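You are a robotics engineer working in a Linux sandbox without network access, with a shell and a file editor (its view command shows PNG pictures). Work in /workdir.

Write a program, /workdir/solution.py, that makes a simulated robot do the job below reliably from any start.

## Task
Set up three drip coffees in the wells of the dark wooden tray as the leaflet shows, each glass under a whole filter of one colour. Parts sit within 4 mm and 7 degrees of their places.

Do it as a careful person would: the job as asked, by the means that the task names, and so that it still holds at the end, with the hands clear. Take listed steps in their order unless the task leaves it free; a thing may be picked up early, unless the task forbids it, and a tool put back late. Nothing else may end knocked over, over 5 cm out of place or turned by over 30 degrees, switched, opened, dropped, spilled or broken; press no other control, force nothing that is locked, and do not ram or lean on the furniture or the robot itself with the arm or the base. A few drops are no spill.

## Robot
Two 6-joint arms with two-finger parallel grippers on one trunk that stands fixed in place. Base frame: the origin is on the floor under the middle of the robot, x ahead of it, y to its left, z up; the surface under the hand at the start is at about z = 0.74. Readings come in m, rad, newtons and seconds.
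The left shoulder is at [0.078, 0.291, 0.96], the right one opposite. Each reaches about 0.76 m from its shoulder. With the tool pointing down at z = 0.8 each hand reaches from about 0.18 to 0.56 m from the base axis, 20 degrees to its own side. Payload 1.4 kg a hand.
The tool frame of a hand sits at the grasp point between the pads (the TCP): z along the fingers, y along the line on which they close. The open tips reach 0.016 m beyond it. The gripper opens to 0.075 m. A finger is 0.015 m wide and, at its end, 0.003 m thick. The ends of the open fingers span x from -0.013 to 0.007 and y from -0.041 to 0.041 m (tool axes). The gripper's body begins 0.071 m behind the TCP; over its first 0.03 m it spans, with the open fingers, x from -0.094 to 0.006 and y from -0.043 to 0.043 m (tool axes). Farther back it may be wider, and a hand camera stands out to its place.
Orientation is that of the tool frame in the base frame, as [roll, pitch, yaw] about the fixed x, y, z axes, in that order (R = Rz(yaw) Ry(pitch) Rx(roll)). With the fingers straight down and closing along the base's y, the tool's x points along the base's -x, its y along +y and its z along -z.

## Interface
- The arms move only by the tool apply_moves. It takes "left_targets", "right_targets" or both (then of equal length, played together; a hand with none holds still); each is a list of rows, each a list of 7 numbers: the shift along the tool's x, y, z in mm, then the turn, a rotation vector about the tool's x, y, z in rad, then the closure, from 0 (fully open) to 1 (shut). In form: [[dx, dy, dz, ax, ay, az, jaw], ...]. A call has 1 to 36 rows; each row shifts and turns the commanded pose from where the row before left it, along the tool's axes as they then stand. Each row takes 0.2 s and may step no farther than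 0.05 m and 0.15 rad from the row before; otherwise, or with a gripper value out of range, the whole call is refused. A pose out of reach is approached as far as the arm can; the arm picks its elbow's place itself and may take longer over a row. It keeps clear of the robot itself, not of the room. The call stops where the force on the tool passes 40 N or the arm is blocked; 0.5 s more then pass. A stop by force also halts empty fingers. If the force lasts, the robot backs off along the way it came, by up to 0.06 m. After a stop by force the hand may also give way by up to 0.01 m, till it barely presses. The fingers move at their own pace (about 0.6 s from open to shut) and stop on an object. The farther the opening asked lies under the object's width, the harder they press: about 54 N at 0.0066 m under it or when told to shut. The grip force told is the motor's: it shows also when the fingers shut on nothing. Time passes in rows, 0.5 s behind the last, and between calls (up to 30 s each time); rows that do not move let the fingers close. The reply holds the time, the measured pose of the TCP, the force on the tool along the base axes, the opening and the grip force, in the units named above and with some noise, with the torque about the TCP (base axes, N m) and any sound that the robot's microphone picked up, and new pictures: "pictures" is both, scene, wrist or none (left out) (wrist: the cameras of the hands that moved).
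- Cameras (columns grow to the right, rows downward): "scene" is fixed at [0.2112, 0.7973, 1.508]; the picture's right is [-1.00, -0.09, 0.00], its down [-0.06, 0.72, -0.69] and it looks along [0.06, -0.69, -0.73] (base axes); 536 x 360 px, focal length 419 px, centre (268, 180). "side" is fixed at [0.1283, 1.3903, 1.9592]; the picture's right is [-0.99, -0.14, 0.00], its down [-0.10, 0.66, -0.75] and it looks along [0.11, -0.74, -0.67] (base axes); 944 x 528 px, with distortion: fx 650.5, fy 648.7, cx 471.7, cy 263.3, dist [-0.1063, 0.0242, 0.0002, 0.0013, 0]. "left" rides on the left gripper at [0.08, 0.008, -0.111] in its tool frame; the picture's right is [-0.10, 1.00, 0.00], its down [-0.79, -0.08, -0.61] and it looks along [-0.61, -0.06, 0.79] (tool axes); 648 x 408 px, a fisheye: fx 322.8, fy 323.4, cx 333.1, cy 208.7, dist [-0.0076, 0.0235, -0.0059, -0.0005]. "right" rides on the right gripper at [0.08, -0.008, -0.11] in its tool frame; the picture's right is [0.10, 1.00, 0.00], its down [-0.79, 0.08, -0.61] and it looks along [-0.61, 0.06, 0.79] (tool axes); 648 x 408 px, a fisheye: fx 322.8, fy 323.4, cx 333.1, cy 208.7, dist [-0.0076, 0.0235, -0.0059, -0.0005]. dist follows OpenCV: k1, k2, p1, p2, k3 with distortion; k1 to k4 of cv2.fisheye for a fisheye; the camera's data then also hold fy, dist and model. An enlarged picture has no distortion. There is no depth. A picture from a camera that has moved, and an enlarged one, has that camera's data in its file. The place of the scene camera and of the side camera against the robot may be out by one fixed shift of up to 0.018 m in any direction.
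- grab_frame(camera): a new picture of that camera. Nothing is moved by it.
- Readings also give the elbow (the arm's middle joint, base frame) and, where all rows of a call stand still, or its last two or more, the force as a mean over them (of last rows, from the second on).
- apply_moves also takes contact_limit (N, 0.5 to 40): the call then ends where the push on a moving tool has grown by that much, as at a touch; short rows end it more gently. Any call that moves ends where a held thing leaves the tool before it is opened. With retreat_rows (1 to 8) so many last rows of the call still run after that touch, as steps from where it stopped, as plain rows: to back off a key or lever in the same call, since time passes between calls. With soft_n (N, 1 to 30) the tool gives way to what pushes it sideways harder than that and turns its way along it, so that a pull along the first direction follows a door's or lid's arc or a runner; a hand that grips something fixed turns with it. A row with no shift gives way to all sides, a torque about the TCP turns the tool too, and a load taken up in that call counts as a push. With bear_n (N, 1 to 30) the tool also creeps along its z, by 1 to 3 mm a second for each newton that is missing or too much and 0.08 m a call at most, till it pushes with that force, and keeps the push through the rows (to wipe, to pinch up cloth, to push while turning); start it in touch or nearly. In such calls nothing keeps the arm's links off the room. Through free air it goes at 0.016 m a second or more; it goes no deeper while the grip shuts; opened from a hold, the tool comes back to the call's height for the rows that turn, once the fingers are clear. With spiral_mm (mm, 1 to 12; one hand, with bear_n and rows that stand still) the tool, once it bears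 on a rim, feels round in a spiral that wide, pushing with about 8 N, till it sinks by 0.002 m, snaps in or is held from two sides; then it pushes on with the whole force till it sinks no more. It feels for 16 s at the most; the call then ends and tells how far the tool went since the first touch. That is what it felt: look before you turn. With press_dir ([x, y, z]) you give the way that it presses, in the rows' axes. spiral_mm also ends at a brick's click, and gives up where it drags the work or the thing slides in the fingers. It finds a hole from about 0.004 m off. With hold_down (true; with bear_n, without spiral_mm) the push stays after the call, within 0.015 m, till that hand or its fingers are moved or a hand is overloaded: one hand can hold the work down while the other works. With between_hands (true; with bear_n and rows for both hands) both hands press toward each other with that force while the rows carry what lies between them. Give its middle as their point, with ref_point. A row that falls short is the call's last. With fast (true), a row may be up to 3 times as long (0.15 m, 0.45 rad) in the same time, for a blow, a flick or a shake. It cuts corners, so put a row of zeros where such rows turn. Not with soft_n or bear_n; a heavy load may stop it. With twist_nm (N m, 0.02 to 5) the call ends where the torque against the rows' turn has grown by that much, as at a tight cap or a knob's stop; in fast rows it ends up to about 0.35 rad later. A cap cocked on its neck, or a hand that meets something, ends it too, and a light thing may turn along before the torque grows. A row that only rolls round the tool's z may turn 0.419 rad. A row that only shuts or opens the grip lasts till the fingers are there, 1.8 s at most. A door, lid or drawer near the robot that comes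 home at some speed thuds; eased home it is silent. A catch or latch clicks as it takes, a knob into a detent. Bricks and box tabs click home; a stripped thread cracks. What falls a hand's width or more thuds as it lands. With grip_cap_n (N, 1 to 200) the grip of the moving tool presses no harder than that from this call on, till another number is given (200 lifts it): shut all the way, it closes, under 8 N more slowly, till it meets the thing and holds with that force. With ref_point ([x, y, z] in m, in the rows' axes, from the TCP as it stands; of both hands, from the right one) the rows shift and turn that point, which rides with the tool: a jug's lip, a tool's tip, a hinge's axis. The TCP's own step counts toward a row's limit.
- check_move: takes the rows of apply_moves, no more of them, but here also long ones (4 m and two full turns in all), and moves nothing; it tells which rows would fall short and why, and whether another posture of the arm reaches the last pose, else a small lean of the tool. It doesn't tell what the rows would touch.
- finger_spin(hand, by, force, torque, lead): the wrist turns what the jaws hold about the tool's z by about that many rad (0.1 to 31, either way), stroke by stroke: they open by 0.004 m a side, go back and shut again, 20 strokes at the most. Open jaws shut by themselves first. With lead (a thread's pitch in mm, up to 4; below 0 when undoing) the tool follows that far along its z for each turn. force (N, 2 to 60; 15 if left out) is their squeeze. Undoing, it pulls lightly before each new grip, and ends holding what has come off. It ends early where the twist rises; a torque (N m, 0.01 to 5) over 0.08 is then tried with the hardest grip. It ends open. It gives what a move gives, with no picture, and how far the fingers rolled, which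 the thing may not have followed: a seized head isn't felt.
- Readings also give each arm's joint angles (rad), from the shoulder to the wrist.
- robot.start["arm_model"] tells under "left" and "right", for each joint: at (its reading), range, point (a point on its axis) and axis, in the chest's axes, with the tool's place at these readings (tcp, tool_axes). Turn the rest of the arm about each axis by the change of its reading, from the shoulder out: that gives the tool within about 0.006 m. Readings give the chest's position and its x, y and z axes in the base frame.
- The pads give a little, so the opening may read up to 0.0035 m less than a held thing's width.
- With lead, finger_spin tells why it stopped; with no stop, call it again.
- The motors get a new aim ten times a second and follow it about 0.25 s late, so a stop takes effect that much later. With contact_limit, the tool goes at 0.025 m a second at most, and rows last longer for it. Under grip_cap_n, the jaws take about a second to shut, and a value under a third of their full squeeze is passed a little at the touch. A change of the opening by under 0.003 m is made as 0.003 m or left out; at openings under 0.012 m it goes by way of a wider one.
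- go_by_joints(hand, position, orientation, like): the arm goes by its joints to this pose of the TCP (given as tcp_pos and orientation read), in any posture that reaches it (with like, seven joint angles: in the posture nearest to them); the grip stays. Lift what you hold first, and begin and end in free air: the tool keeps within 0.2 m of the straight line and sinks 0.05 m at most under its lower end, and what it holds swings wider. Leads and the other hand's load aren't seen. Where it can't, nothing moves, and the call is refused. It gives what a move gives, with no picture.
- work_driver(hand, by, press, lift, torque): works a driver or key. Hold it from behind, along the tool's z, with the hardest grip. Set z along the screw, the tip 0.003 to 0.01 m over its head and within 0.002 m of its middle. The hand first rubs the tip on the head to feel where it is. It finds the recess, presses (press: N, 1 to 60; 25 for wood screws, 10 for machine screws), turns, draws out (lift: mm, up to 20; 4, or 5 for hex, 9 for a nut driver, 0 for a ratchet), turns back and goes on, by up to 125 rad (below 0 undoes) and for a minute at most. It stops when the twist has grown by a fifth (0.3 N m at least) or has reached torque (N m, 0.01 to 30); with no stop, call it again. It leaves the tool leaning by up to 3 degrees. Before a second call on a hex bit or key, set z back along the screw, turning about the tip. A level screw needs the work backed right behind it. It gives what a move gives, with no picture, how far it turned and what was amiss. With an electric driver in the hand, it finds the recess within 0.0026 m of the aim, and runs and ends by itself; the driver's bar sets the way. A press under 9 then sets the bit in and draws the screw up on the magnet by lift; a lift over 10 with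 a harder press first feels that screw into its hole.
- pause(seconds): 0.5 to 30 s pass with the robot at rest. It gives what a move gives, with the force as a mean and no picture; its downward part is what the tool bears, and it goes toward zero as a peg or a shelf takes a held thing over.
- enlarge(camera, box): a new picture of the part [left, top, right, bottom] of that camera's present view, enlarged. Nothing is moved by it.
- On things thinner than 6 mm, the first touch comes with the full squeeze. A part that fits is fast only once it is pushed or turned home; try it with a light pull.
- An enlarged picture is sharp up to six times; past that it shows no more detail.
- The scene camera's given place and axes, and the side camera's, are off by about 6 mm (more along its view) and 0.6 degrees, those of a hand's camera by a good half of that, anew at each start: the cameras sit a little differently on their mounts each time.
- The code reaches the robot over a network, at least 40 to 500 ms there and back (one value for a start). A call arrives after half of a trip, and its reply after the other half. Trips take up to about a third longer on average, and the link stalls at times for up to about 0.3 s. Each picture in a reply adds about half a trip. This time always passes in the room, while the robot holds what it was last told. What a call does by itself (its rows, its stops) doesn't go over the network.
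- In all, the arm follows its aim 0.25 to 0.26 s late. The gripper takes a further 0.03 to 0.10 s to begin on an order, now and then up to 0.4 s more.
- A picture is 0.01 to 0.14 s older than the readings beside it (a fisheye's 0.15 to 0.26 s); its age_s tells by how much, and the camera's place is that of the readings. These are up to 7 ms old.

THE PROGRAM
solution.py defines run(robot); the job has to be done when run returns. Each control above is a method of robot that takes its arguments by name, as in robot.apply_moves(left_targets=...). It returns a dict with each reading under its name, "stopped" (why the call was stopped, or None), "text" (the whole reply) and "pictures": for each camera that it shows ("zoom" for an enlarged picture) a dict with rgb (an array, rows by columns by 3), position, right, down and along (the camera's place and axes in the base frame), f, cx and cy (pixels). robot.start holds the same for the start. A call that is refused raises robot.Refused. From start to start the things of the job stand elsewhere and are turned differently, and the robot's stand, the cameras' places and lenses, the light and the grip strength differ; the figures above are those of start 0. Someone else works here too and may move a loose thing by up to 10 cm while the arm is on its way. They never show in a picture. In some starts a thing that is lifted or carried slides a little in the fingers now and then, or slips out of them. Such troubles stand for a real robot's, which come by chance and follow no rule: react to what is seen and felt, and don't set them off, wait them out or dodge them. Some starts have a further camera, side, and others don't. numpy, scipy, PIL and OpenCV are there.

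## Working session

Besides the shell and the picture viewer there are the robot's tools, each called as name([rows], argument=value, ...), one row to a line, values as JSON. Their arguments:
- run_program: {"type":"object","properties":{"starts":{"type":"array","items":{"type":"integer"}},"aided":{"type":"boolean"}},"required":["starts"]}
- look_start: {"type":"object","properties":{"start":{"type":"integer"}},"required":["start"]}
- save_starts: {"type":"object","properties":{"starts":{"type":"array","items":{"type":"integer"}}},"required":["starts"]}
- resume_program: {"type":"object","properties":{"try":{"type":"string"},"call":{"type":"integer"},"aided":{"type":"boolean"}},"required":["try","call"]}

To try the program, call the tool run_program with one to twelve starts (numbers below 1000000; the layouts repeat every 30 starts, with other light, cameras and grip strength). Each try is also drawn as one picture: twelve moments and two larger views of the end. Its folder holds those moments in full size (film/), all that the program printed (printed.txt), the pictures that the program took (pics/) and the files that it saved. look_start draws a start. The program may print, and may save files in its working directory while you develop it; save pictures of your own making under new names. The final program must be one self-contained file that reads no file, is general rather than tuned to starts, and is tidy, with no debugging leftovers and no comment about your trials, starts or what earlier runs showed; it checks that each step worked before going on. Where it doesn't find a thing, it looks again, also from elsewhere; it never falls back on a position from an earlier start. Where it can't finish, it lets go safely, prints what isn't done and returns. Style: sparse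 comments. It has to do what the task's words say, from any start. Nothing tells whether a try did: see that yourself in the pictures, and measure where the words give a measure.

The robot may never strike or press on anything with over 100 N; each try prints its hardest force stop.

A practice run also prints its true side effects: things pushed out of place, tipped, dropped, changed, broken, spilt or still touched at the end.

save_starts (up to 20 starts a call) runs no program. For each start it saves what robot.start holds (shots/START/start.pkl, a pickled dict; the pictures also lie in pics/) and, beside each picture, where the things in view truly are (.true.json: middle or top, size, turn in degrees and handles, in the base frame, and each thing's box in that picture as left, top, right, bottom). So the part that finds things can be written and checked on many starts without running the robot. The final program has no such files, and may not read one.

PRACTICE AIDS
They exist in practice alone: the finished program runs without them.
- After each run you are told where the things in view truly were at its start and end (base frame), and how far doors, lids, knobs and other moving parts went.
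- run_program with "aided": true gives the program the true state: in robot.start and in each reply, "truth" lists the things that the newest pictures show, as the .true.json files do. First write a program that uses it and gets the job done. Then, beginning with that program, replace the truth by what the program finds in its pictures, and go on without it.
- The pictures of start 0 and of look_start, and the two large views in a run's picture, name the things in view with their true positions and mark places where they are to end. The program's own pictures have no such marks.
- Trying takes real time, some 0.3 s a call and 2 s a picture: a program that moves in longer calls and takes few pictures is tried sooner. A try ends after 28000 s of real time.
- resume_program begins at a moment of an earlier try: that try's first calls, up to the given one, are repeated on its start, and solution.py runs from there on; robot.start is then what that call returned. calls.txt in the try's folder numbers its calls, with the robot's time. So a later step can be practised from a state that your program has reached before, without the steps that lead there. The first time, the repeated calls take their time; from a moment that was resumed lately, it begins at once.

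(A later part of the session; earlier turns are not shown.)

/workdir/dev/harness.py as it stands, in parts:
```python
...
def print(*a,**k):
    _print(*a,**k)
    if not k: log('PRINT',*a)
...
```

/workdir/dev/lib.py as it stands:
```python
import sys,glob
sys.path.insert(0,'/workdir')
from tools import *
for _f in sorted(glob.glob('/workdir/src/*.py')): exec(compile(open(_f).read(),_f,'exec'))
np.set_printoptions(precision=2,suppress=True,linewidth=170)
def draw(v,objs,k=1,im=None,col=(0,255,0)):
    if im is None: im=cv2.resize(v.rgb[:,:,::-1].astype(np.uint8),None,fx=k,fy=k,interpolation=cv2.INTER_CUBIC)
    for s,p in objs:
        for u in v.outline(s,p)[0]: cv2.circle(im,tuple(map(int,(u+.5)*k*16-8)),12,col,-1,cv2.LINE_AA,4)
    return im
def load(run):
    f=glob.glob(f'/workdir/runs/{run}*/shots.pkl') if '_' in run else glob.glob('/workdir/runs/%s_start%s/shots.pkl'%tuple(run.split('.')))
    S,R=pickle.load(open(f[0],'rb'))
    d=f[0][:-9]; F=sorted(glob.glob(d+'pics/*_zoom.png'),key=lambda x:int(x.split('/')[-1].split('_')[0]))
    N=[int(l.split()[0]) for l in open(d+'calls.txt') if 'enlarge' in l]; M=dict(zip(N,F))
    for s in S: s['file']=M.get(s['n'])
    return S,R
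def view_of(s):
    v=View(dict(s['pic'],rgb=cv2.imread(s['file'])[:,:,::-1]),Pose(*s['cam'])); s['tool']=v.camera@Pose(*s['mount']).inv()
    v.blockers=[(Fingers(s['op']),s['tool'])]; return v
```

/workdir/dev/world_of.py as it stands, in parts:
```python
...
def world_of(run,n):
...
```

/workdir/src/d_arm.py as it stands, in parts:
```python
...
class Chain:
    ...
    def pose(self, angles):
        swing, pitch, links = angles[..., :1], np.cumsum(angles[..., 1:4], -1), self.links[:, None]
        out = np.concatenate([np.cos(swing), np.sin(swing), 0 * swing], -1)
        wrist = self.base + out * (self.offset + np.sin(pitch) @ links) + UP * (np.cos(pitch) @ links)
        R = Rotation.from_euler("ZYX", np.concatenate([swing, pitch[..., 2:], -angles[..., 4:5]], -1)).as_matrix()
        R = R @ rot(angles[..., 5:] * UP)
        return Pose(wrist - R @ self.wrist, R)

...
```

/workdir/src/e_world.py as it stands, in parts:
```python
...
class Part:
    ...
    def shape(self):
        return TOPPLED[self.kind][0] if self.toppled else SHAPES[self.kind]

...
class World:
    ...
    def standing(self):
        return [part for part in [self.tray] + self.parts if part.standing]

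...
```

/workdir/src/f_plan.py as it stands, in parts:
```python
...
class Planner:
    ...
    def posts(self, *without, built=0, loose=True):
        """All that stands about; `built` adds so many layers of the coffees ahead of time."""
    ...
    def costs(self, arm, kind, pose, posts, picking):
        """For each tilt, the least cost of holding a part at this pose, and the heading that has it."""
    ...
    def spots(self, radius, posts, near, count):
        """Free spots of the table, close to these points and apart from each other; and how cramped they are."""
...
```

```bash
cd /workdir && cat src/g_job.py
```

```text
# ---------------------------------------------------------------- the job

SURVEY = [(0.9, 0.36, 0.1), (0.35, 0.26, -0.25), (0.0, 0.36, 0.1), (0.25, 0.45, 0.45), (-0.45, 0.45, 0.45),
          (-0.9, 0.37, 0.1), (-0.7, 0.27, -0.25)]  # outward swing, radius and tilt
GRIP_DOUBTS = [(0.0015, 0.03), (0.004, 0.12), (0.008, 0.3)]  # in place and turn


class Job:
    TRIES = 10

    def __init__(self, robot):
        self.belief = Belief()
        self.arms = [Arm(robot, name, self.belief) for name in ("left", "right")]
        self.world, self.planner = World(self.belief), None
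        self.move, self.placings = None, 0
        self.upset, self.unchecked = False, []

    # -- getting about

    @staticmethod
    def perch(arm, swing, radius, tilt):
        heading = arm.side * swing
        return Pose(np.r_[arm.chain.base[:2] + radius * rot(UP * heading)[:2, 0], 1.0], tool_rot(heading, tilt))

    @staticmethod
    def within_reach(arm, tool):
        out = rot(UP * arm.chain.swing(tool.p))[:, 0]
        for _ in range(6):
            tool = Pose(tool.p - out * max(SPARE - arm.solve(tool.p, tool.R)[1], 0), tool.R)
        return tool

    @staticmethod
    def off_robot(arm, tool, points, most):
        """Shifts a pose away from the robot's own body, if need be, and by this much at most."""
        shifts = np.outer(np.linspace(0, min(most, 0.16), 25), unit(rot(UP * arm.chain.swing(tool.p))[:, 0] + [1, 0, 0]))
        room = np.minimum(berth(arm, arm.solve(tool.p + shifts, tool.R)[0]) + 0.012,
                          Stand.distance(tool.out(points) + shifts[:, None]).min(1))
        return Pose(tool.p + shifts[np.minimum(room, 0.028).argmax()], tool.R)

    def route(self, arm, start, goal, height):
        """Up, across at this height, and down."""
        turns = [rot(-UP * arm.chain.swing(end.p)) @ end.R for end in (start, goal)]
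        turn = rotvec(turns[1] @ turns[0].T)
        path = [start.raised(z - start.p[2]) for z in np.arange(start.p[2] + 0.02, height, 0.02)]
        count = int(max(flat(goal.p - start.p) / 0.025, np.linalg.norm(turn) / 0.1)) + 1
        for share in np.linspace(0, 1, count + 1):
            p = np.r_[(start.p + share * (goal.p - start.p))[:2], height]
            path.append(Pose(p, rot(UP * arm.chain.swing(p)) @ rot(share * turn) @ turns[0]))
        path += [goal.raised(z - goal.p[2]) for z in np.arange(goal.p[2], height, 0.02)[::-1]]
        return [self.within_reach(arm, tool) for tool in path]

    def glide(self, arm, goal):
        """Goes to a pose in free air, no higher than it takes to clear all things."""
        start = arm.tool
        points = np.vstack(hand_points(arm.opening))
        if arm.load:
            points = np.vstack([points, arm.grip.out(arm.load.shape.cage())])
        posts = self.planner.posts() if self.planner else np.array([[0.4, 0, 1, TABLE + 0.15]])
        lowest = max(start.p[2], goal.p[2])
        for height in lowest + np.arange(0, max(1.03 - lowest, 0.01), 0.015):
            path = self.route(arm, start, goal, height)
            leeway = np.array([min(np.linalg.norm(tool.p - end.p) for end in (start, goal)) for tool in path])
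            path = [self.off_robot(arm, tool, points, 0.7 * most) for tool, most in zip(path, leeway)]
            room = clearance(np.array([tool.out(points) for tool in path]), posts)
            if (room > np.minimum(0.024, 0.5 * leeway - 0.01)).all():
                break
        arm.follow(path)
        if arm.adrift:
            arm.anchor()

    def park(self, arm):
        if not arm.parked:
            self.glide(arm, self.perch(arm, *SURVEY[0]))
            arm.parked = True

    def travel(self, arm, goal):
        self.park(self.arms[arm is self.arms[0]])
        self.glide(arm, goal)

    def rise(self, arm, height, step=0.015):
        arm.straight(self.within_reach(arm, arm.tool.raised(height)), step)

    def lower(self, arm, goal, point, height, leeway):
        """Brings a point of the tool frame to this height over its goal, sinking only while it is in line."""
        target, level, stuck = goal.out(point), None, 0
        for _ in range(70):
            tool = arm.tool
            off = tool.out(point) - target
            left = off[2] - height
            in_line = flat(off) < leeway(off[2]) * (1 + 0.1 * stuck)
            if in_line and left < (0.0008 if stuck < 4 else 0.0025):
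                return True
            stuck = stuck + 1 if level is not None and off[2] > level - 0.0005 else 0
            if stuck == 0:
                level = off[2]
            if stuck > 12:
                return False
            sink = min(left, 0.0015 + 0.25 * left, 4 * leeway(off[2])) if in_line or left < 0 else 0.0
            turn = rotvec(goal.R @ tool.R.T)
            R = rot(turn * np.clip(np.linalg.norm(turn) / 0.03, 0.3, 1)) @ tool.R
            arm.nudge(point, Pose(target + UP * (off[2] - sink), R))
        return False

    # -- finding things

    def look_from(self, arm, goal):
        """Takes the camera to this pose, or as near to it as the arm gets."""
        try:
            self.travel(arm, goal)
        except Trouble:
            arm.anchor()

    def survey(self):
        shots = []
        for arm in self.arms:
            self.park(arm)
        for arm in self.arms:
            calibrated = False
            for stop in SURVEY:
                self.look_from(arm, self.perch(arm, *stop))
                calibrated = calibrated or arm.calibrate()
                shots.append(arm.shoot())
            if not calibrated:
                raise Trouble(f"the {arm.name} camera does not make out its fingers")
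        self.world.take_stock(shots)
        self.hunt(self.world.unsure())
        if not self.world.tray.standing:
            raise Trouble("the tray is not to be found")
        self.planner = Planner(self.world, self.arms)

    def go_over(self, spot, turn=0.0, arm=None):
        """Takes an arm, or the handier one, to where its camera has a spot in plain view."""
        arm = arm or min(self.arms, key=lambda arm: flat(spot - arm.chain.base) + 0.05 * arm.parked)
        tilt = np.interp(flat(spot - arm.chain.base), [0.15, 0.4, 0.7], [-0.3, 0.1, 0.5])
        heading = arm.chain.swing(spot) + turn
        back = rot(UP * heading)[:, 0] * (0.02 + (1.04 - spot[2]) * tilt)
        goal = Pose(np.r_[(spot - back)[:2], 0.97], tool_rot(heading, tilt))
        self.look_from(arm, self.off_robot(arm, goal, np.zeros((1, 3)), 0.16))
        return arm

    def hunt(self, parts):
        """Looks for these things, first about where they were and then all over the table."""
        spots = [part.pose.p if part.standing else part.last_seen for part in parts]
        spots = [np.r_[spot[:2], TABLE] for spot in spots if spot is not None]
        grid = [np.array([x, y, TABLE]) for y in np.linspace(0.5, -0.5, 5) for x in (0.27, 0.48, 0.68)]
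        if spots:
            grid.sort(key=lambda p: flat(p - spots[0]))
        for spot, turn in [(spot, turn) for turn in (0.0, 0.7, -0.7) for spot in spots] + [(p, 0.0) for p in grid]:
            if all(part.sure for part in parts):
                return
            shot = self.go_over(spot, turn).shoot()
            view, _ = self.world.digest(shot, search=True)
            for part in parts:
                if part.kind in TOPPLED and part.last_seen is not None and not part.sighted:
                    self.world.search_toppled(view, shot, part)
            for part, more in ((part, more) for part in parts for more in (-0.3, 0.4, 0.0)):
                if part.sighted and not part.sure:
                    self.world.digest(self.go_over(part.pose.p, turn + more).shoot(), search=True)
        for part in parts:
            part.standing = part.sighted

    def close_look(self, arm, part, pose, skip=None):
        """Takes in a near picture of what the hand holds and of a part's place."""
        around = arm.tool.into(pose.out(part.shape.cage(0.018, 0.02)))
        shot = arm.shoot(np.vstack([around, arm.grip.out(part.shape.cage(0.008))]) if arm.load else around)
        if arm.load:
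            self.check_grip(shot)
        return (shot, *self.world.digest(shot, skip=skip))

    def take_out(self, part):
        if part.slot is not None:
            self.planner.stacks[part.slot].remove(part)
        part.standing, part.slot, part.last_seen = False, None, part.pose.p

    def inspect(self, arm, part):
        """Looks whether the top part of a coffee sits in its place; if not, it no longer counts as set."""
        seat = self.planner.seat(part.slot, part.kind)
        for turn in (None, 0.5, -0.5):
            if arm is None or turn:
                arm = self.go_over(seat, turn or 0.0)
            shot, view, _ = self.close_look(arm, part, upright(seat), skip=part)
            fits = [self.world.track(view, shot, part, slack) for slack in ((0.0015, 0.03), (0.005, 0.15))]
            if not any(fits):
                continue
            fit = max(filter(None, fits), key=lambda fit: fit.quality + 0.04 * (fit is fits[0]))
            off, sight = fit.pose.p - seat, unit(seat - view.camera.p)
            if lean(fit.pose.R[:, 2]) < 0.06 and np.linalg.norm(off - 0.6 * sight * (off @ sight)) < 0.0035:
                if part.kind != "press":
                    self.world.absorb(view, shot, part, fit)
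                return True
            if turn and fit.quality > 0.5:
                self.take_out(part)
                part.lay(fit)
                return False
        self.take_out(part)
        return False

    # -- handling

    def check_grip(self, shot):
        """Measures how the part sits in the fingers."""
        arm = shot.arm
        if arm.empty:
            raise Trouble(f"the {arm.load} has left the fingers")
        view = View(shot.picture, None)
        self.world.aim_view(view, shot, arm.load, (arm.tool @ arm.grip).p)
        held, best = arm.tool @ arm.grip, None
        slid = [held.raised(-slide) for slide in (0.008, 0.016, -0.008)]
        swung = [arm.tool @ Pose(np.zeros(3), rot([0, turn, 0])) @ arm.grip
                 for turn in (-0.3, 0.3, -0.6, 0.6, -0.9, 0.9) if arm.load.toppled]
        for guess, doubt in [(held, doubt) for doubt in GRIP_DOUBTS] + [(pose, GRIP_DOUBTS[1]) for pose in slid + swung]:
            if guess is not held and best and best.quality > 0.55:
                break
            fit = view.fit(arm.load.shape, guess, spread_about(arm.tool.p - guess.p, *doubt))
            if fit and fit.share > 0.2 and fit.quality > (best.quality + 0.03 if best else 0.42):
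                best = fit
        if best:
            arm.grip = arm.tool.inv() @ best.pose
        return best

    def pick(self, move):
        """Takes hold of the part, unless things are not where the plan has them."""
        arm, part, handling = move.arm, move.part, HANDLING[move.part.kind]

        def goal(height=0.0):
            tool = Pose(*grasp_at(part.kind, part.pose, move.pick, move.tilt))
            return self.within_reach(arm, tool.raised(height)) if height else tool

        top, above = post(part.kind, part.pose)[3] - tip_height(goal().p, goal().R), goal(0.025)
        blind = veiled(arm, part.kind, part.pose, above.p, above.R) > 0.3
        planned = {thing: thing.pose.p for thing in self.world.standing()}
        self.planner.tried.append((arm, part.pose.p, move.pick))
        arm.open_to(handling.opening)
        if blind:
            self.go_over(part.pose.p, arm=arm)
        else:
            self.travel(arm, goal(top + HOVER))
        part.loosen(0.002)
        seen = self.world.digest(arm.shoot(), search=True)[1]
        if any(flat(thing.pose.p - p) > 0.012 for thing, p in planned.items()):
            return
        if blind:
            if part not in seen:
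                self.take_out(part)
                return
            self.travel(arm, goal(top + HOVER))
        for height in (top + 0.015, top * 0.5 + 0.008):
            arm.straight(goal(height))
            part.loosen(0.001 * (not blind))
            if part not in self.close_look(arm, part, part.pose)[2] and not blind:
                self.take_out(part)
                self.rise(arm, top + HOVER - height)
                return
        if not self.lower(arm, goal(), np.zeros(3), 0.0, lambda height: 0.001 + 0.1 * max(height, 0)):
            raise Trouble(f"the fingers do not get down to the {part}")
        arm.open_to(0.0, grip_cap_n=35 if part.toppled else 20)
        self.take_out(part)
        if abs(arm.opening - handling.width) > 0.005:
            raise Trouble(f"the fingers have missed the {part}")
        arm.load, arm.grip = part, arm.tool.inv() @ part.pose
        arm.grip.p[1] -= arm.grip.out(UP * (handling.tips + handling.touch))[1]
        self.rise(arm, 0.02 + handling.depth * (part.pose.p[2] > TABLE + 0.05))
        self.check_grip(arm.shoot(arm.grip.out(part.shape.cage(0.012))))

    def draw_in(self, move):
        arm, part = move.arm, move.part

        def goal():
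            return Pose(part.pose.p + move.reach.p, move.reach.R)

        arm.open_to(0.0)
        self.travel(arm, goal().raised(HOVER))
        part.loosen(0.002)
        if part in self.world.digest(arm.shoot())[1]:
            arm.straight(goal().raised(0.015))
            if part in self.close_look(arm, part, part.pose)[2]:
                self.lower(arm, goal(), TIP, 0.002, lambda height: 0.002 + 0.1 * max(height, 0))
                back, pressed = -rot(UP * arm.chain.swing(part.pose.p))[:, 0], goal().raised(-0.009)
                arm.follow([Pose(pressed.p + back * way, pressed.R) for way in np.arange(0, DRAG, 0.004)], 0.005)
            self.rise(arm, 0.04)
            arm.anchor()
        part.put(arm.tool.out(TIP) * [1, 1, 0] + UP * TABLE, 0.02)
        self.take_out(part)

    def place(self, move):
        """Sets the held part into its coffee or onto the table; it keeps hold of one that does not go in."""
        arm, part, handling = move.arm, move.part, HANDLING[move.part.kind]
        bearer = None if move.slot is None else self.planner.bearer(move.slot, part.kind)
        depth = handling.depth if bearer else 0.0

        def seat():
            return self.planner.seat(move.slot, part.kind) if bearer else move.spot

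        def goal():
            R = tool_rot(move.place, move.tilt)
            R = levelled(R @ arm.grip.R[:, 2]) @ R
            return Pose(seat() - R @ arm.grip.p, R)

        def leeway(height):
            if not bearer:
                return 0.003
            return 0.0014 if height < depth - 0.002 else 0.0007 + 0.15 * max(height - depth - 0.002, 0)

        self.planner.tried.append((arm, seat(), move.place))
        self.travel(arm, goal().raised(depth + HOVER))
        if bearer:
            bearer.loosen(0.001)
        seen = self.close_look(arm, part, upright(seat()))[2]
        arm.straight(self.within_reach(arm, goal().raised(depth + 0.018)))
        seen += self.close_look(arm, part, upright(seat()))[2]
        if bearer and bearer not in seen:
            before = seat()
            if bearer not in self.world.digest(arm.shoot(), search=True)[1] or flat(seat() - before) > 0.008:
                raise Trouble(f"the {bearer} is not seen where it was")
        self.lower(arm, goal(), arm.grip.p, depth + 0.006, leeway)
        self.close_look(arm, part, upright(seat()))
        self.lower(arm, goal(), arm.grip.p, 0.0, leeway)
        self.close_look(arm, part, upright(seat()))
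        held = arm.tool @ arm.grip
        if bearer and (held.p[2] > seat()[2] + 0.003 or flat(held.p - seat()) > 0.0035 or lean(held.R[:, 2]) > 0.07):
            self.rise(arm, max(seat()[2] + depth + 0.02 - held.p[2], 0.01), 0.008)
            return
        arm.open_to(handling.width + 0.013)
        arm.load = None
        part.put(seat(), 0.002)
        if bearer:
            part.slot = move.slot
            self.planner.stacks[move.slot].append(part)
        self.rise(arm, part.shape.height - handling.tips + 0.025, 0.008)
        if bearer:
            self.inspect(arm, part)

    def recover(self):
        """Gets the hands clear after trouble, and has the coffees looked over."""
        self.upset, self.unchecked = False, [0, 1, 2]
        for arm in self.arms:
            if arm.load:
                arm.open_to(0.0)
                if arm.empty:
                    arm.load.last_seen, arm.load = arm.tool.p, None
            if not arm.parked:
                if not arm.load:
                    arm.open_to(max(arm.opening + 0.012, 0.036))
                with suppress(Trouble):
                    self.rise(arm, 0.035)
                arm.anchor()

    # -- the order of things

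    def tasks(self):
        """The (part, slot) pairs of the lowest layer that is still to be done."""
        for level, kind in enumerate(KINDS):
            tasks = [(part, slot) for part in self.world.parts
                     if part.kind == kind and part.slot is None and part.tries < self.TRIES
                     for slot in self.planner.slots_for(part) if len(self.planner.stacks[slot]) == level]
            if tasks:
                return tasks
        return []

    def step(self):
        """Does the next thing that is due; False once there is none."""
        lost = [part for part in self.world.parts if not part.standing and part.tries < self.TRIES]
        if self.upset:
            self.recover()
        elif self.move and self.move.arm.load:
            self.placings += 1
            self.place(self.move if self.placings < 4 else self.planner.set_down(self.move))
        elif self.unchecked:
            stack = self.planner.stacks[self.unchecked[-1]]
            if not stack or self.inspect(None, stack[-1]):
                self.unchecked.pop()
        elif lost:
            self.hunt(lost)
            for part in lost:
                part.tries += 0 if part.standing else 5
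        elif self.tasks():
            tasks = self.tasks()
            self.move, self.placings = self.planner.choose(tasks), 0
            if self.move.part:
                self.move.part.tries += 1
                (self.draw_in if self.move.reach else self.pick)(self.move)
            else:
                self.move = None
                for part in {part for part, _ in tasks}:
                    part.tries += 4
                    self.take_out(part)
        elif self.move:
            self.move, self.unchecked = None, [0, 1, 2]
        else:
            return False
        return True

    def build(self):
        for _ in range(200):
            try:
                if not self.step():
                    return
            except Trouble as trouble:
                print("Trouble:", trouble)
                self.upset = True

    def finish(self):
        for arm in self.arms:
            with suppress(Trouble):
                self.park(arm)
        undone = [str(part) for part in self.world.parts if part.slot is None]
        print("Not in place: " + ", ".join(undone) if undone else "The three coffees are set up.")


def run(robot):
    job = Job(robot)
    try:
        job.survey()
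        job.build()
    except Trouble as trouble:
        print("Stopped:", trouble)
    job.finish()
```

```bash
cd /workdir && cat dev/harness.py dev/x_topple.py dev/world_of.py dev/brief.sh dev/show.py; ls runs* 2>/dev/null | tail -30; ls
```

```text
# ---- dev harness (not part of the program)
import pickle, time, traceback
LOG=open('log.txt','w',buffering=1); SHOTS=[]; TR={}; ROWS=[]
np.set_printoptions(precision=1,suppress=True,linewidth=200,floatmode='fixed')
def log(*a): _print('%4d %5.0f'%(Spy.n,Spy.t),*a,file=LOG)
class Spy:
    n=0; t=0; truth=[]
    def __init__(s,r): s.r=r; s.start=r.start; s.Refused=r.Refused
    def __getattr__(s,k):
        def f(**a):
            rep=getattr(s.r,k)(**a); Spy.n+=1; Spy.t=rep.get('time_s',Spy.t); Spy.last=rep
            if k=='enlarge': Spy.truth=rep.get('truth') or []
            if rep.get('stopped'): log('STOPPED',rep['stopped'])
            for l in rep['text'].split('\n'):
                if 'out of reach' in l: log('SHORT',l[:150])
                if 'sound' in l.lower() or 'hear' in l.lower(): log('SOUND',l)
            return rep
        return f
def true_of(part,p):
    c=[t for t in Spy.truth if t['name'].split()[-1]==part.kind and t['name'].split()[0] in('coffee',part.colour)]
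    if not c: return None
    t=min(c,key=lambda t:flat(np.array(t['centre'])-p)); return np.array([*t['centre'][:2],t['foot_top_z'][0]]),t['tilt']
def wrap(cls,name,before=None,after=None):
    f=getattr(cls,name)
    def g(*a,**k):
        n=Spy.n
        if before: before(*a,**k)
        r=f(*a,**k)
        if after: g.calls=Spy.n-n; after(r,g.calls,*a,**k)
        return r
    setattr(cls,name,g)
def a_digest(r,n,W,shot,search=False,skip=None):
    view,conf=r; arm=shot.arm
    SHOTS.append(dict(n=getattr(shot,'n',Spy.n),pic={k:v for k,v in shot.picture.items() if k!='rgb'},cam=(view.camera.p,view.camera.R),mount=(arm.mount.p,arm.mount.R),op=shot.opening,hand=arm.name,angles=shot.angles,search=search,
        parts=[(p.kind,p.colour,p.pose.p,p.pose.R,p in conf,p.slot) for p in W.standing()],load=arm.load and (arm.load.kind,arm.load.colour,arm.grip.p,arm.grip.R),truth=Spy.truth))
    log('  look',len(SHOTS)-1,arm.name[0],'f%d'%view.f,' '.join(p.colour[0]+p.kind[:2] for p in conf))
wrap(World,'digest',after=a_digest)
def a_track(r,n,W,view,shot,part,slack=None):
    if slack or np.linalg.norm(part.pose.p-view.camera.p)<.24 and Job.on: log('     fit',part.colour[0]+part.kind[:2],r and 'q%.2f s%.2f d%s lean%.1f'%(r.quality,r.share,(r.pose.p-part.pose.p)*1e3,np.degrees(lean(r.pose.R[:,2]))))
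Job.on=False
wrap(World,'track',after=a_track)
def b_pick(J,m): Job.on=True; log('PICK',m.part,m.arm.name,'tilt %.1f cost %.1f'%(m.tilt,m.cost),'slot',m.slot,'spot',m.spot)
wrap(Job,'pick',before=b_pick,after=lambda r,n,J,m:log(' picked',bool(m.arm.load),'open %.1f'%(m.arm.opening*1e3)))
wrap(Job,'lower',after=lambda r,n,J,arm,goal,point,h,lee:log('  lower',r,n,'off',(arm.tool.out(point)-goal.out(point))*1e3,'turn',np.degrees(rotvec(arm.tool.R@goal.R.T)),'spare %.0f'%(1e3*arm.solve(goal.p,goal.R)[1]),'F',np.array(Spy.last.get(arm.name+'_wrist_force',0.))))
def a_grip(r,n,J,shot):
    arm=shot.arm; w=arm.tool@arm.grip; log('     grip',r and 'q%.2f'%r.quality,arm.grip.p*1e3,'lean %.1f'%np.degrees(lean(w.R[:,2])),'axis',np.degrees(arm.grip.R[:2,2]))
wrap(Job,'check_grip',after=a_grip)
def a_place(r,n,J,m):
    t=true_of(m.part,m.part.pose.p); s=''
    if m.arm.load: return log(' KEPT HOLD')
    if t and m.slot is not None:
        b=J.planner.bearer(m.slot,m.part.kind)
        if b is not J.world.tray: u=true_of(b,b.pose.p); s='true rel %s est rel %s'%(u and (t[0]-u[0])*1e3,(m.part.pose.p-b.pose.p)*1e3)
    log(' placed',m.part,'truth',t and (t[0]*1e3,t[1]),s)
wrap(Job,'place',after=a_place)
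wrap(Job,'inspect',after=lambda r,n,J,arm,p:(not r or n>2 and arm) and log(' INSPECT',p,r,n,'askew' if p.askew else ''))
wrap(Job,'hunt',before=lambda J,ps:ps and log('HUNT',*ps),after=lambda r,n,J,ps:ps and log(' hunted',n,*[(str(p),p.sure,p.pose.p*1e3) for p in ps]))
wrap(Job,'recover',before=lambda J:log('RECOVER'))
_print=print
def print(*a,**k):
    _print(*a,**k)
    if not k: log('PRINT',*a)
wrap(Arm,'shoot',after=lambda r,n,a,around=None:setattr(r,'n',Spy.n))
wrap(Arm,'calibrate',after=lambda r,n,a:log('calibrate',a.name,r,a.mount.p*1e3))
def a_survey(r,n,J):
    for a in J.arms: e=J.belief.x[a.index]; log(a.name,'dq',np.degrees(e[:6]),'tool',e[6:9]*1e3,np.degrees(e[9:12]),'base',e[12:15]*1e3)
    log('unsure',*J.world.unsure())
wrap(Job,'survey',after=a_survey)
def verdict(robot):
    T=robot.grab_frame(camera='scene').get('truth') or []
    tray=[t for t in T if 'tray' in t['name']]
    if not tray: return 'no truth'
    a=np.radians(tray[0]['yaw'])%np.pi; bad=[]; worst=0
    for slot,c in enumerate(COLOURS):
        w=np.array(tray[0]['centre'][:2])+(1-slot)*.115*np.array([np.cos(a),np.sin(a)])
        for k,z in zip(KINDS,(.751,.823,.831,.853,.881)):
            c_=[t for t in T if t['name'].split()[-1]==k and t['name'].split()[0] in('coffee',c)]
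            if not c_: bad.append(c+' '+k+' unseen'); continue
            t=min(c_,key=lambda t:flat(np.array(t['centre'][:2])-w)); d=flat(np.array(t['centre'][:2])-w); worst=max(worst,d)
            if d>.0039 or t['tilt']>3 or abs(t['foot_top_z'][0]-z)>.0025: bad.append('%s %s d%.0f t%d z%.3f'%(c,k,d*1e3,t['tilt'],t['foot_top_z'][0]))
    return 'VERDICT %s worst %.1f'%(bad[:4] or 'ok',worst*1e3)
_run=run
def run(robot):
    t=time.time()
    try: _run(Spy(robot))
    except Exception: log(traceback.format_exc()); print('CRASH',traceback.format_exc()[-400:])
    print(verdict(robot))
    pickle.dump((SHOTS,ROWS),open('shots.pkl','wb')); print('calls',Spy.n,'sim',Spy.t,'real %.0f'%(time.time()-t))
def a_top(r,n,W,view,shot,part):
    if part.sighted:
        t=true_of(part,part.pose.p); log(' TOPPLED?',part,part.pose.out(part.shape.middle)*1e3,'az %.0f lean %.0f merit %.2f'%(np.degrees(azimuth(part.pose.R[:,2])),np.degrees(lean(part.pose.R[:,2])),part.merit),'true',t and (t[0][:2]*1e3,t[1]))
wrap(World,'search_toppled',after=a_top)
wrap(Job,'draw_in',before=lambda J,m:log('DRAW IN',m.part,m.arm.name,m.cost,m.reach.p*1e3,m.reach.R[2]))

# ---- practice only: knock parts over on purpose, to try the righting
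_place=Job.place; DONE=set(); RNG=np.random.default_rng(int(time.time()))
def place(J,m):
    part,arm=m.part,m.arm
    if part in DONE or part.kind not in TOPPLED or part.toppled: return _place(J,m)
    DONE.add(part); posts=J.planner.posts()
    spots=J.planner.spots(.055,posts,[arm.tool.p],12) or J.planner.spots(.04,posts,[arm.tool.p],12)
    if not spots: return _place(J,m)
    for k in range(600):
        spot=spots[RNG.integers(len(spots))][0]; h=arm.chain.swing(spot)+RNG.uniform(-1.7,1.7); d=RNG.choice([-1,1])*RNG.uniform(.95,1.1)*(1.35 if part.kind=='chamber' else 1)
        R=tool_rot(h,m.tilt+d); tool=Pose(spot-R@arm.grip.out(part.shape.middle)+UP*(.055 if part.kind=='glass' else .075),R)
        if np.isfinite(hand_costs(arm,tool.p[None],R[None],.075,posts,posts,.03,.03,1.0)[0]): break
    else: return _place(J,m)
    log('DROP',part,spot,'%.1f %.1f'%(h,d))
    J.travel(arm,tool.raised(.04)); arm.straight(tool); arm.open_to(.075); J.rise(arm,.06); arm.open_to(0.)
    raise Trouble('dropped on purpose')
Job.place=place
_tasks=Job.tasks
def tasks(J):
    T=_tasks(J)
    if T and T[0][0].kind=='plate': T=[t for t in T if t[1]==1]
    if T and T[0][0].kind=='press': T=[]
    return T or ([(p,1) for p in J.world.parts if p.kind=='chamber' and p.colour=='gold' and p.slot is None and p.tries<9] if len(J.planner.stacks[1])==2 else [])
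Job.tasks=tasks
from lib import *
class Rob: pass
def world_of(run,n):
    S,_=load(run); s=[s for s in S if s['n']<=n][-1]
    r=Rob(); r.start=start(int(run.split('.')[1])%30); b=Belief(); arms=[Arm(r,k,b) for k in('left','right')]; W=World(b)
    def fill(s):
        for p in W.standing(): p.standing=False
        for k,c,p,R,conf,slot in s['parts']:
            q=[q for q in [W.tray]+W.parts if not q.standing and (q.kind,q.colour)==(k,c)][0]
            q.put(p,.001,azimuth(R[:,0])); q.slot=slot; q.merit=1
            if R[2,2]<.9999: q.slant=levelled(R[:,2]).T
    fill([t for t in S if len(t['parts'])==16][-1] if 0 else [t for t in S if len(t['parts'])==16 and t['n']>=50][0]); P=Planner(W,arms); fill(s)
    for q in W.parts:
        if q.standing and q.slot is not None: P.stacks[q.slot].append(q)
    return W,P,arms
#!/bin/sh
# brief.sh RUN START [from-line count]
grep -h -v "  look\|     fit\|     grip\|lower True" /workdir/runs/$1_start$2/log.txt | sed -e 's/array//g' -e 's/  */ /g' | cut -c1-${W:-160} | tail -n +${3:-1} | head -${4:-40}
from lib import *
# show.py RUN.START i j k ... [-raw] [-n cols] [-w width]
A=sys.argv[2:]; raw='-raw' in A; g=lambda k,d:int(A[A.index(k)+1]) if k in A else d
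S,R=load(sys.argv[1]); ims=[]; W=g('-w',420)
for i in A:
    if i.startswith('-'): break
    s=S[int(i)]; v=view_of(s); im=cv2.imread(s['file'])
    if not raw:
        for k,c,p,R_,ok,slot in s['parts']:
            if v.framed(p,-100) and v.camera.into(p)[2]>.05: draw(v,[(SHAPES[k],Pose(p,R_))],1,im,(0,255,0) if ok else (255,0,255))
        if s['load']: draw(v,[(SHAPES[s['load'][0]],s['tool']@Pose(*s['load'][2:]))],1,im,(255,255,0))
    im=cv2.resize(im,None,fx=W/im.shape[1],fy=W/im.shape[1],interpolation=cv2.INTER_AREA); cv2.putText(im,i,(5,18),0,.6,(255,255,255),2); ims.append(im)
cv2.imwrite('v/show.png',mont(ims,g('-n',3)))
022_start103
023_start103
024_start19
025_start103
025_start106
025_start109
025_start11
025_start113
025_start24
025_start25
025_start26
025_start27
025_start28
025_start29
025_start30
026_start112
026_start28
026_start5
027_start109
027_start3
028_start3
028_start33
029_start3
029_start33
030_start10
030_start17
030_start21
030_start22
030_start44
030_start53
build.sh
dev
log.txt
pics
runs
shots
solution.py
src
start0
tools.py
v
```

```bash
cd /workdir && W=170 dev/brief.sh 030 53 1 110
```

```text
 7 12 calibrate left True [ 82.1 7.5 -112.4]
 31 44 calibrate right True [ 84.5 -9.3 -113.7]
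 51 70 HUNT clear glass
 55 111 hunted 4 ('clear glass', np.True_, ([689.5, 149.3, 740.0]))
 55 111 left dq [ 0.3 0.6 -0.9 2.8 -0.8 1.3] tool [-0.2 0.4 -3.6] [ 0.2 -0.1 0.2] base [ 5.4 -1.4 -4.5]
 55 111 right dq [-0.2 1.3 -1.8 1.1 1.1 -1.5] tool [-0.9 0.9 -3.0] [-0.1 -0.5 -0.4] base [-2.9 -3.8 -1.0]
 55 111 unsure
 55 111 PICK clear glass left tilt 0.3 cost 0.0 slot 0 spot None
 76 136 picked True open 61.1
 76 136 DROP clear glass [ 0.5 -0.3 0.7] -0.9 1.0
 81 154 PRINT Trouble: dropped on purpose
 81 154 RECOVER
 85 159 HUNT clear glass
 90 174 TOPPLED? clear glass [ 456.1 -307.5 766.1] az 127 lean 86 merit 0.52 true (([ 456.0, -305.0]), 86)
 96 186 hunted 11 ('clear glass', np.True_, ([ 476.7, -338.1, 769.2]))
 96 186 PICK clear glass left tilt 0.6 cost 1.2 slot 0 spot None
 101 200 picked False open 75.0
 101 200 PICK clear glass left tilt 0.7 cost 3.3 slot 0 spot None
 134 238 picked True open 61.0
 134 238 DROP clear glass [0.5 0.3 0.7] -1.3 -1.0
 139 254 PRINT Trouble: dropped on purpose
 139 254 RECOVER
 143 258 HUNT clear glass
 152 282 TOPPLED? clear glass [518.7 303.9 768.4] az -74 lean 86 merit 0.58 true (([521.0, 305.0]), 86)
 158 295 hunted 15 ('clear glass', np.True_, ([508.4, 340.3, 764.6]))
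 158 295 PICK clear glass left tilt 1.0 cost 3.2 slot None spot [0.4 0.2 0.7]
 178 331 picked True open 60.6
 178 331 DROP clear glass [0.4 0.1 0.7] -1.4 -1.0
 183 347 PRINT Trouble: dropped on purpose
 183 347 RECOVER
 187 352 HUNT clear glass
 246 516 hunted 59 ('clear glass', False, ([745.9, 382.3, 740.0]))
 246 516 HUNT clear glass
 306 688 hunted 60 ('clear glass', False, ([745.6, 382.6, 739.9]))
 306 688 PICK clear glass left tilt 1.2 cost 4.1 slot None spot [0.4 0.2 0.7]
 331 734 picked True open 61.0
 354 761 placed clear glass truth (([389.0, 173.0, 741.0]), 1) 
 354 761 PICK clear glass left tilt 0.3 cost 0.1 slot 0 spot None
 374 784 picked True open 59.8
 410 820 placed clear glass truth (([533.0, 177.0, 751.0]), 0) 
 410 820 PICK clear glass right tilt -0.5 cost 5.0 slot None spot [0.4 0.1 0.7]
 434 856 picked True open 60.2
 477 911 lower False 36 off [ 5.0 -3.4 59.9] turn [-0.9 -1.6 -0.0] spare 35 F [0.4 1.4 5.2]
 521 958 lower False 42 off [ 5.9 -1.2 57.9] turn [-0.2 -1.8 -0.0] spare 31 F [-1.6 6.2 14.2]
 524 960 SOUND heard: thud
 525 963 SOUND heard: thud
 525 963 placed clear glass truth (([416.0, 80.0, 793.0]), 11) 
 525 963 PICK clear glass left tilt 0.4 cost 0.2 slot 1 spot None
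 535 990 picked False open 73.9
 535 990 HUNT clear glass
 538 993 TOPPLED? clear glass [407.8 91.1 766.4] az -75 lean 86 merit 0.58 true (([409.0, 94.0]), 87)
 544 1005 hunted 9 ('clear glass', np.True_, ([397.4, 128.4, 763.7]))
 544 1005 PICK clear glass left tilt 1.1 cost 3.3 slot None spot [0.5 0.4 0.7]
 575 1048 lower False 21 off [ 4.9 -3.5 -11.2] turn [-1.5 -1.3 -0.0] spare 5 F [-5.7 5.5 0.4]
 575 1048 PRINT Trouble: the fingers do not get down to the clear glass
 575 1048 RECOVER
 581 1059 PICK clear glass right tilt 1.1 cost 4.9 slot None spot [ 0.5 -0.3 0.7]
 607 1100 picked True open 60.6
 624 1124 placed clear glass truth (([ 509.0, -338.0, 741.0]), 1) 
 624 1124 PICK clear glass right tilt 0.5 cost 0.7 slot 2 spot None
 646 1147 picked True open 60.2
 670 1174 lower False 18 off [ 4.3 1.8 18.6] turn [ 0.4 -0.6 -0.1] spare 60 F [-5.4 -3.7 -1.1]
 696 1200 placed clear glass truth (([542.0, -53.0, 751.0]), 0) 
 704 1221 PRINT Not in place: clear glass, red plate, gold plate, blue plate, red chamber, gold chamber, blue chamber, red press, gold press, blue press, red lid, gold li
 704 1221 PRINT VERDICT ['red plate d309 t0 z0.764', 'red chamber d200 t0 z0.740', 'red press d237 t0 z0.740', 'red lid d622 t0 z0.740'] worst 622.1
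 704 1221 PRINT calls 704 sim 1221.3 real 805
```

```bash
cd /workdir && W=170 dev/brief.sh 030 22 1 60; cat dev/lib.py
```

```text
 7 12 calibrate left True [ 75.8 7.4 -105.5]
 31 43 calibrate right True [ 77.2 -6.3 -106.1]
 51 66 left dq [-0.2 0.0 -0.4 1.8 0.1 0.2] tool [ 0.2 0.4 -2.4] [0.2 0.1 0.0] base [ 4.1 1.9 -4.4]
 51 66 right dq [-0.6 0.2 -0.7 2.9 2.4 -0.8] tool [ 0.2 0.1 -2.8] [-0.9 0.2 -0.2] base [ 5.5 -1.6 -4.9]
 51 66 unsure
 51 66 PICK clear glass left tilt 0.3 cost 0.0 slot 0 spot None
 72 122 picked True open 60.2
 72 122 DROP clear glass [0.4 0.3 0.7] 1.4 -1.0
 77 137 PRINT Trouble: dropped on purpose
 77 137 RECOVER
 81 141 HUNT clear glass
 87 151 hunted 6 ('clear glass', np.True_, ([348.5, 257.0, 740.0]))
 87 151 PICK clear glass left tilt 0.3 cost 0.0 slot 0 spot None
 107 173 picked True open 61.1
 135 198 placed clear glass truth (([480.0, 165.0, 751.0]), 0) 
 135 198 PICK clear glass left tilt 0.4 cost 0.1 slot 1 spot None
 162 226 picked True open 59.8
 162 226 DROP clear glass [0.3 0.2 0.7] 0.6 -1.0
 167 239 PRINT Trouble: dropped on purpose
 167 239 RECOVER
 174 248 HUNT clear glass
 177 251 TOPPLED? clear glass [381.1 266.9 768.1] az 32 lean 86 merit 0.62 true (([383.0, 265.0]), 86)
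 183 263 hunted 9 ('clear glass', np.True_, ([348.5, 246.1, 764.7]))
 183 263 PICK clear glass left tilt 0.5 cost 0.5 slot 1 spot None
 207 291 picked True open 60.2
 207 291 DROP clear glass [0.5 0.3 0.7] -1.3 -1.0
 212 306 PRINT Trouble: dropped on purpose
 212 306 RECOVER
 219 316 HUNT clear glass
 222 319 TOPPLED? clear glass [486.1 314.9 770.8] az -71 lean 86 merit 0.56 true (([490.0, 314.0]), 86)
 228 331 hunted 9 ('clear glass', np.True_, ([474.0, 350.9, 766.3]))
 228 331 HUNT clear glass clear glass
 231 342 TOPPLED? clear glass [381.9 267.0 766.3] az 32 lean 86 merit 0.64 true (([383.0, 265.0]), 86)
 240 361 TOPPLED? clear glass [486.4 314.8 770.8] az -71 lean 85 merit 0.56 true (([490.0, 314.0]), 86)
 246 373 hunted 18 ('clear glass', np.True_, ([348.0, 245.9, 766.3])) ('clear glass', np.True_, ([474.2, 351.1, 766.3]))
 246 373 HUNT clear glass clear glass
 249 383 TOPPLED? clear glass [381.9 267.0 766.7] az 32 lean 86 merit 0.64 true (([383.0, 265.0]), 86)
 258 404 TOPPLED? clear glass [487.0 314.8 769.5] az -71 lean 84 merit 0.56 true (([490.0, 314.0]), 86)
 264 416 hunted 18 ('clear glass', np.True_, ([348.1, 246.0, 765.8])) ('clear glass', np.True_, ([474.7, 351.1, 765.1]))
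 265 425 PRINT Not in place: clear glass, clear glass, red plate, gold plate, blue plate, red chamber, gold chamber, blue chamber, red press, gold press, blue press, red 
 265 425 PRINT VERDICT ['red plate d299 t0 z0.764', 'red chamber d568 t0 z0.740', 'red press d165 t0 z0.740', 'red lid d393 t0 z0.740'] worst 568.1
 265 425 PRINT calls 265 sim 424.8 real 349
import sys,glob
sys.path.insert(0,'/workdir')
from tools import *
for _f in sorted(glob.glob('/workdir/src/*.py')): exec(compile(open(_f).read(),_f,'exec'))
np.set_printoptions(precision=2,suppress=True,linewidth=170)
def draw(v,objs,k=1,im=None,col=(0,255,0)):
    if im is None: im=cv2.resize(v.rgb[:,:,::-1].astype(np.uint8),None,fx=k,fy=k,interpolation=cv2.INTER_CUBIC)
    for s,p in objs:
        for u in v.outline(s,p)[0]: cv2.circle(im,tuple(map(int,(u+.5)*k*16-8)),12,col,-1,cv2.LINE_AA,4)
    return im
def load(run):
    f=glob.glob(f'/workdir/runs/{run}*/shots.pkl') if '_' in run else glob.glob('/workdir/runs/%s_start%s/shots.pkl'%tuple(run.split('.')))
    S,R=pickle.load(open(f[0],'rb'))
    d=f[0][:-9]; F=sorted(glob.glob(d+'pics/*_zoom.png'),key=lambda x:int(x.split('/')[-1].split('_')[0]))
    N=[int(l.split()[0]) for l in open(d+'calls.txt') if 'enlarge' in l]; M=dict(zip(N,F))
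    for s in S: s['file']=M.get(s['n'])
    return S,R
def view_of(s):
    v=View(dict(s['pic'],rgb=cv2.imread(s['file'])[:,:,::-1]),Pose(*s['cam'])); s['tool']=v.camera@Pose(*s['mount']).inv()
    v.blockers=[(Fingers(s['op']),s['tool'])]; return v
```

```bash
cd /workdir && awk '$1>=410 && $1<=526' runs/030_start53/log.txt | cut -c1-170 | grep -v "     fit"
```

```text
 410   820   look 97 l f869 wtr
 410   820  placed clear glass truth (array([533.0, 177.0, 751.0]), 0) 
 410   820 PICK clear glass right tilt -0.5 cost 5.0 slot None spot [0.4 0.1 0.7]
 415   837   look 98 r f359 bli gch cgl rli
 418   840   look 99 r f826 bli cgl gli
 421   843   look 100 r f816 bli cgl rli gli
 430   852   lower True 9 off [-0.4  0.3 -0.1] turn [0.1 0.0 0.1] spare 231 F [-0.3  0.3  1.3]
 434   856      grip q0.82 [-31.5   1.2  66.9] lean 85.3 axis [27.2 -0.9]
 434   856  picked True open 60.2
 438   867      grip q0.98 [-27.2   1.8  68.9] lean 7.0 axis [24.0 -1.3]
 438   867   look 101 r f1122 
 441   870      grip q0.98 [-25.2   2.1  69.5] lean 9.3 axis [22.5 -1.6]
 441   870   look 102 r f1063 
 477   911   lower False 36 off [ 5.0 -3.4 59.9] turn [-0.9 -1.6 -0.0] spare 35 F [0.4 1.4 5.2]
 479   913      grip q0.72 [-15.4   1.4  72.0] lean 9.7 axis [15.1 -1.0]
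 479   913   look 103 r f1120 
 521   958   lower False 42 off [ 5.9 -1.2 57.9] turn [-0.2 -1.8 -0.0] spare 31 F [-1.6  6.2 14.2]
 523   959      grip q0.56 [-5.5  1.3 72.9] lean 9.1 axis [ 7.9 -1.0]
 523   959   look 104 r f1072 
 524   960 SOUND heard: thud
 525   963 SOUND heard: thud
 525   963  placed clear glass truth (array([416.0,  80.0, 793.0]), 11) 
 525   963 PICK clear glass left tilt 0.4 cost 0.2 slot 1 spot None
```

```bash
cd /workdir && cat > /tmp/t22.py <<'E'
import sys; sys.path.insert(0,'dev')
from world_of import *
W,P,arms=world_of('030.22',246)
for p in W.standing(): print(p,p.pose.p,p.toppled,p.slot)
for p in W.parts:
    if p.toppled:
        for a in arms:
            c,h=P.costs(a,p.kind,p.pose,P.posts(p),True); print(p.pose.p,a.name,c)
        print(len(P.spots(p.shape.radius,P.posts(),(p.pose.p,),40)))
E
python3 /tmp/t22.py
```

```text
wooden tray [0.48 0.05 0.74] False None
clear glass [0.48 0.17 0.75] False 0
clear glass [0.35 0.25 0.77] True None
clear glass [0.47 0.35 0.77] True None
red plate [0.56 0.45 0.76] False None
gold plate [0.68 0.44 0.76] False None
blue plate [0.44 0.46 0.76] False None
red chamber [ 0.33 -0.38  0.74] False None
gold chamber [ 0.45 -0.43  0.74] False None
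blue chamber [ 0.72 -0.2   0.74] False None
red press [0.38 0.03 0.74] False None
gold press [0.31 0.15 0.74] False None
blue press [ 0.31 -0.09  0.74] False None
red lid [ 0.34 -0.2   0.74] False None
gold lid [ 0.59 -0.08  0.74] False None
blue lid [ 0.57 -0.29  0.74] False None
[0.35 0.25 0.77] left [inf inf inf inf inf inf inf inf inf inf inf inf inf inf inf inf inf inf inf inf inf inf]
[0.35 0.25 0.77] right [inf inf inf inf inf inf inf inf inf inf inf inf inf inf inf inf inf inf inf inf inf inf]
17
[0.47 0.35 0.77] left [inf inf inf inf inf inf inf inf inf inf inf inf inf inf inf inf inf inf inf inf inf inf]
[0.47 0.35 0.77] right [inf inf inf inf inf inf inf inf inf inf inf inf inf inf inf inf inf inf inf inf inf inf]
19
```

```bash
cd /workdir && python3 dev/show.py 030.53 101 102 103 104 97 105 -n 3 -w 420
```

```text
(no output)
```

View /workdir/v/show.png

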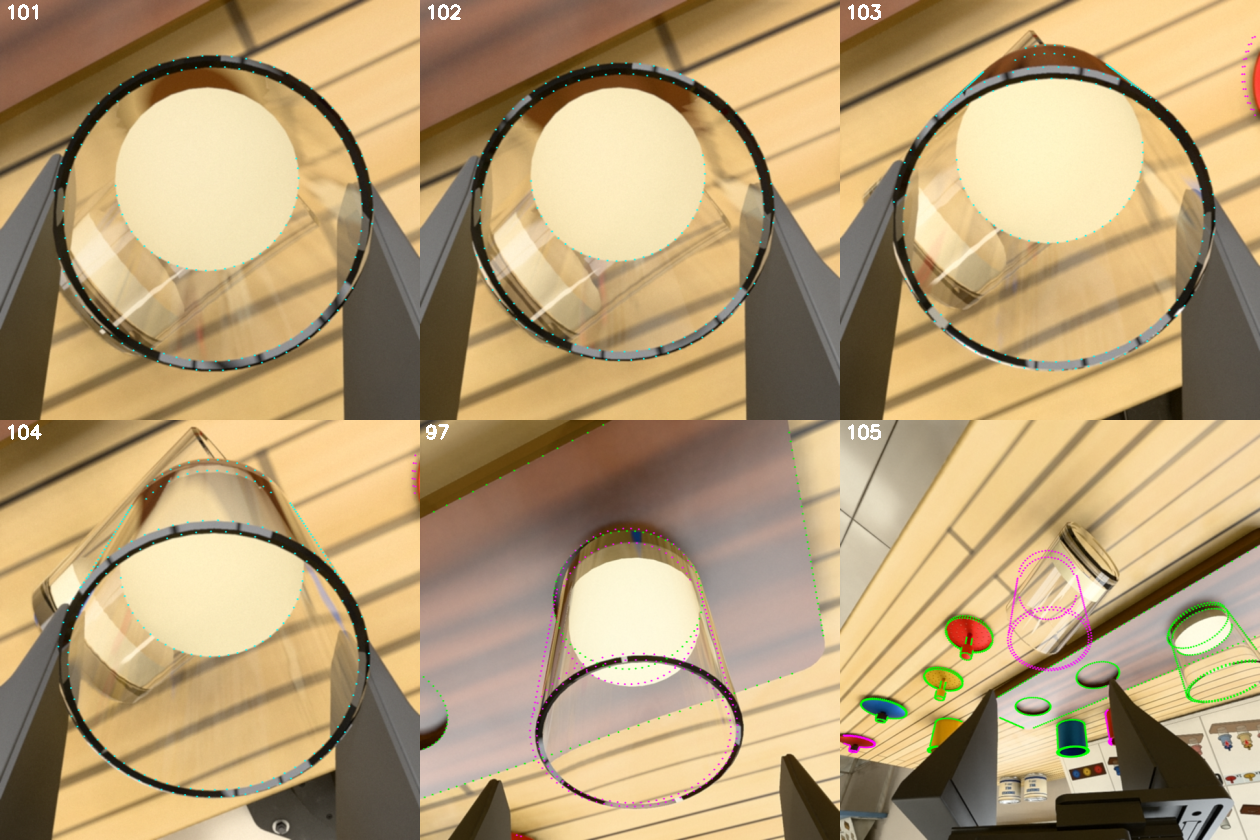

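```bash
cd /workdir && awk '$1>=183 && $1<=247' runs/030_start53/log.txt | cut -c1-150 | grep -v "     fit"
```

```text
 183   347 PRINT Trouble: dropped on purpose
 183   347 RECOVER
 187   352 HUNT clear glass
 190   357   look 47 l f359 bpr rpr cgl wtr gpr bli bch gch rli
 193   365   look 48 l f359 rpr bpr gpr wtr cgl bpl bch rpl
 196   375   look 49 l f359 bpr cgl wtr rpr gpr rch bch
 199   383   look 50 l f359 rpr wtr gpr rch bli bch gch cgl rli
 202   390   look 51 l f359 bpr cgl bpl wtr rpl rpr gpl rch bch
 205   400   look 52 l f359 rpr wtr bli rch bch
 208   408   look 53 l f359 bpr cgl bpl rpr wtr rpl gpr
 211   416   look 54 l f359 wtr rch bch gch gli
 214   424   look 55 l f359 cgl rpl wtr gpl rch bch
 218   438   look 56 r f359 bli cgl rli gch gpr rpr gli wtr rch
 221   445   look 57 r f359 bli cgl gpr rli gch rpr wtr
 225   457   look 58 l f359 bpl cgl bpr rpl gpl
 228   465   look 59 l f359 bpl bpr cgl rpl gpl
 232   476   look 60 r f359 cgl gch gli bch wtr rch
 236   489   look 61 l f359 bpl cgl rpl gpl
 240   501   look 62 r f359 rli cgl bli gch gli
 243   508   look 63 r f359 rli cgl bli gli
 246   516   look 64 r f359 gli
 246   516  hunted 59 ('clear glass', False, array([745.9, 382.3, 740.0]))
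 246   516 HUNT clear glass
```

```bash
cd /workdir && python3 dev/show.py 030.53 47 48 49 52 54 57 -n 2 -w 620
```

```text
(no output)
```

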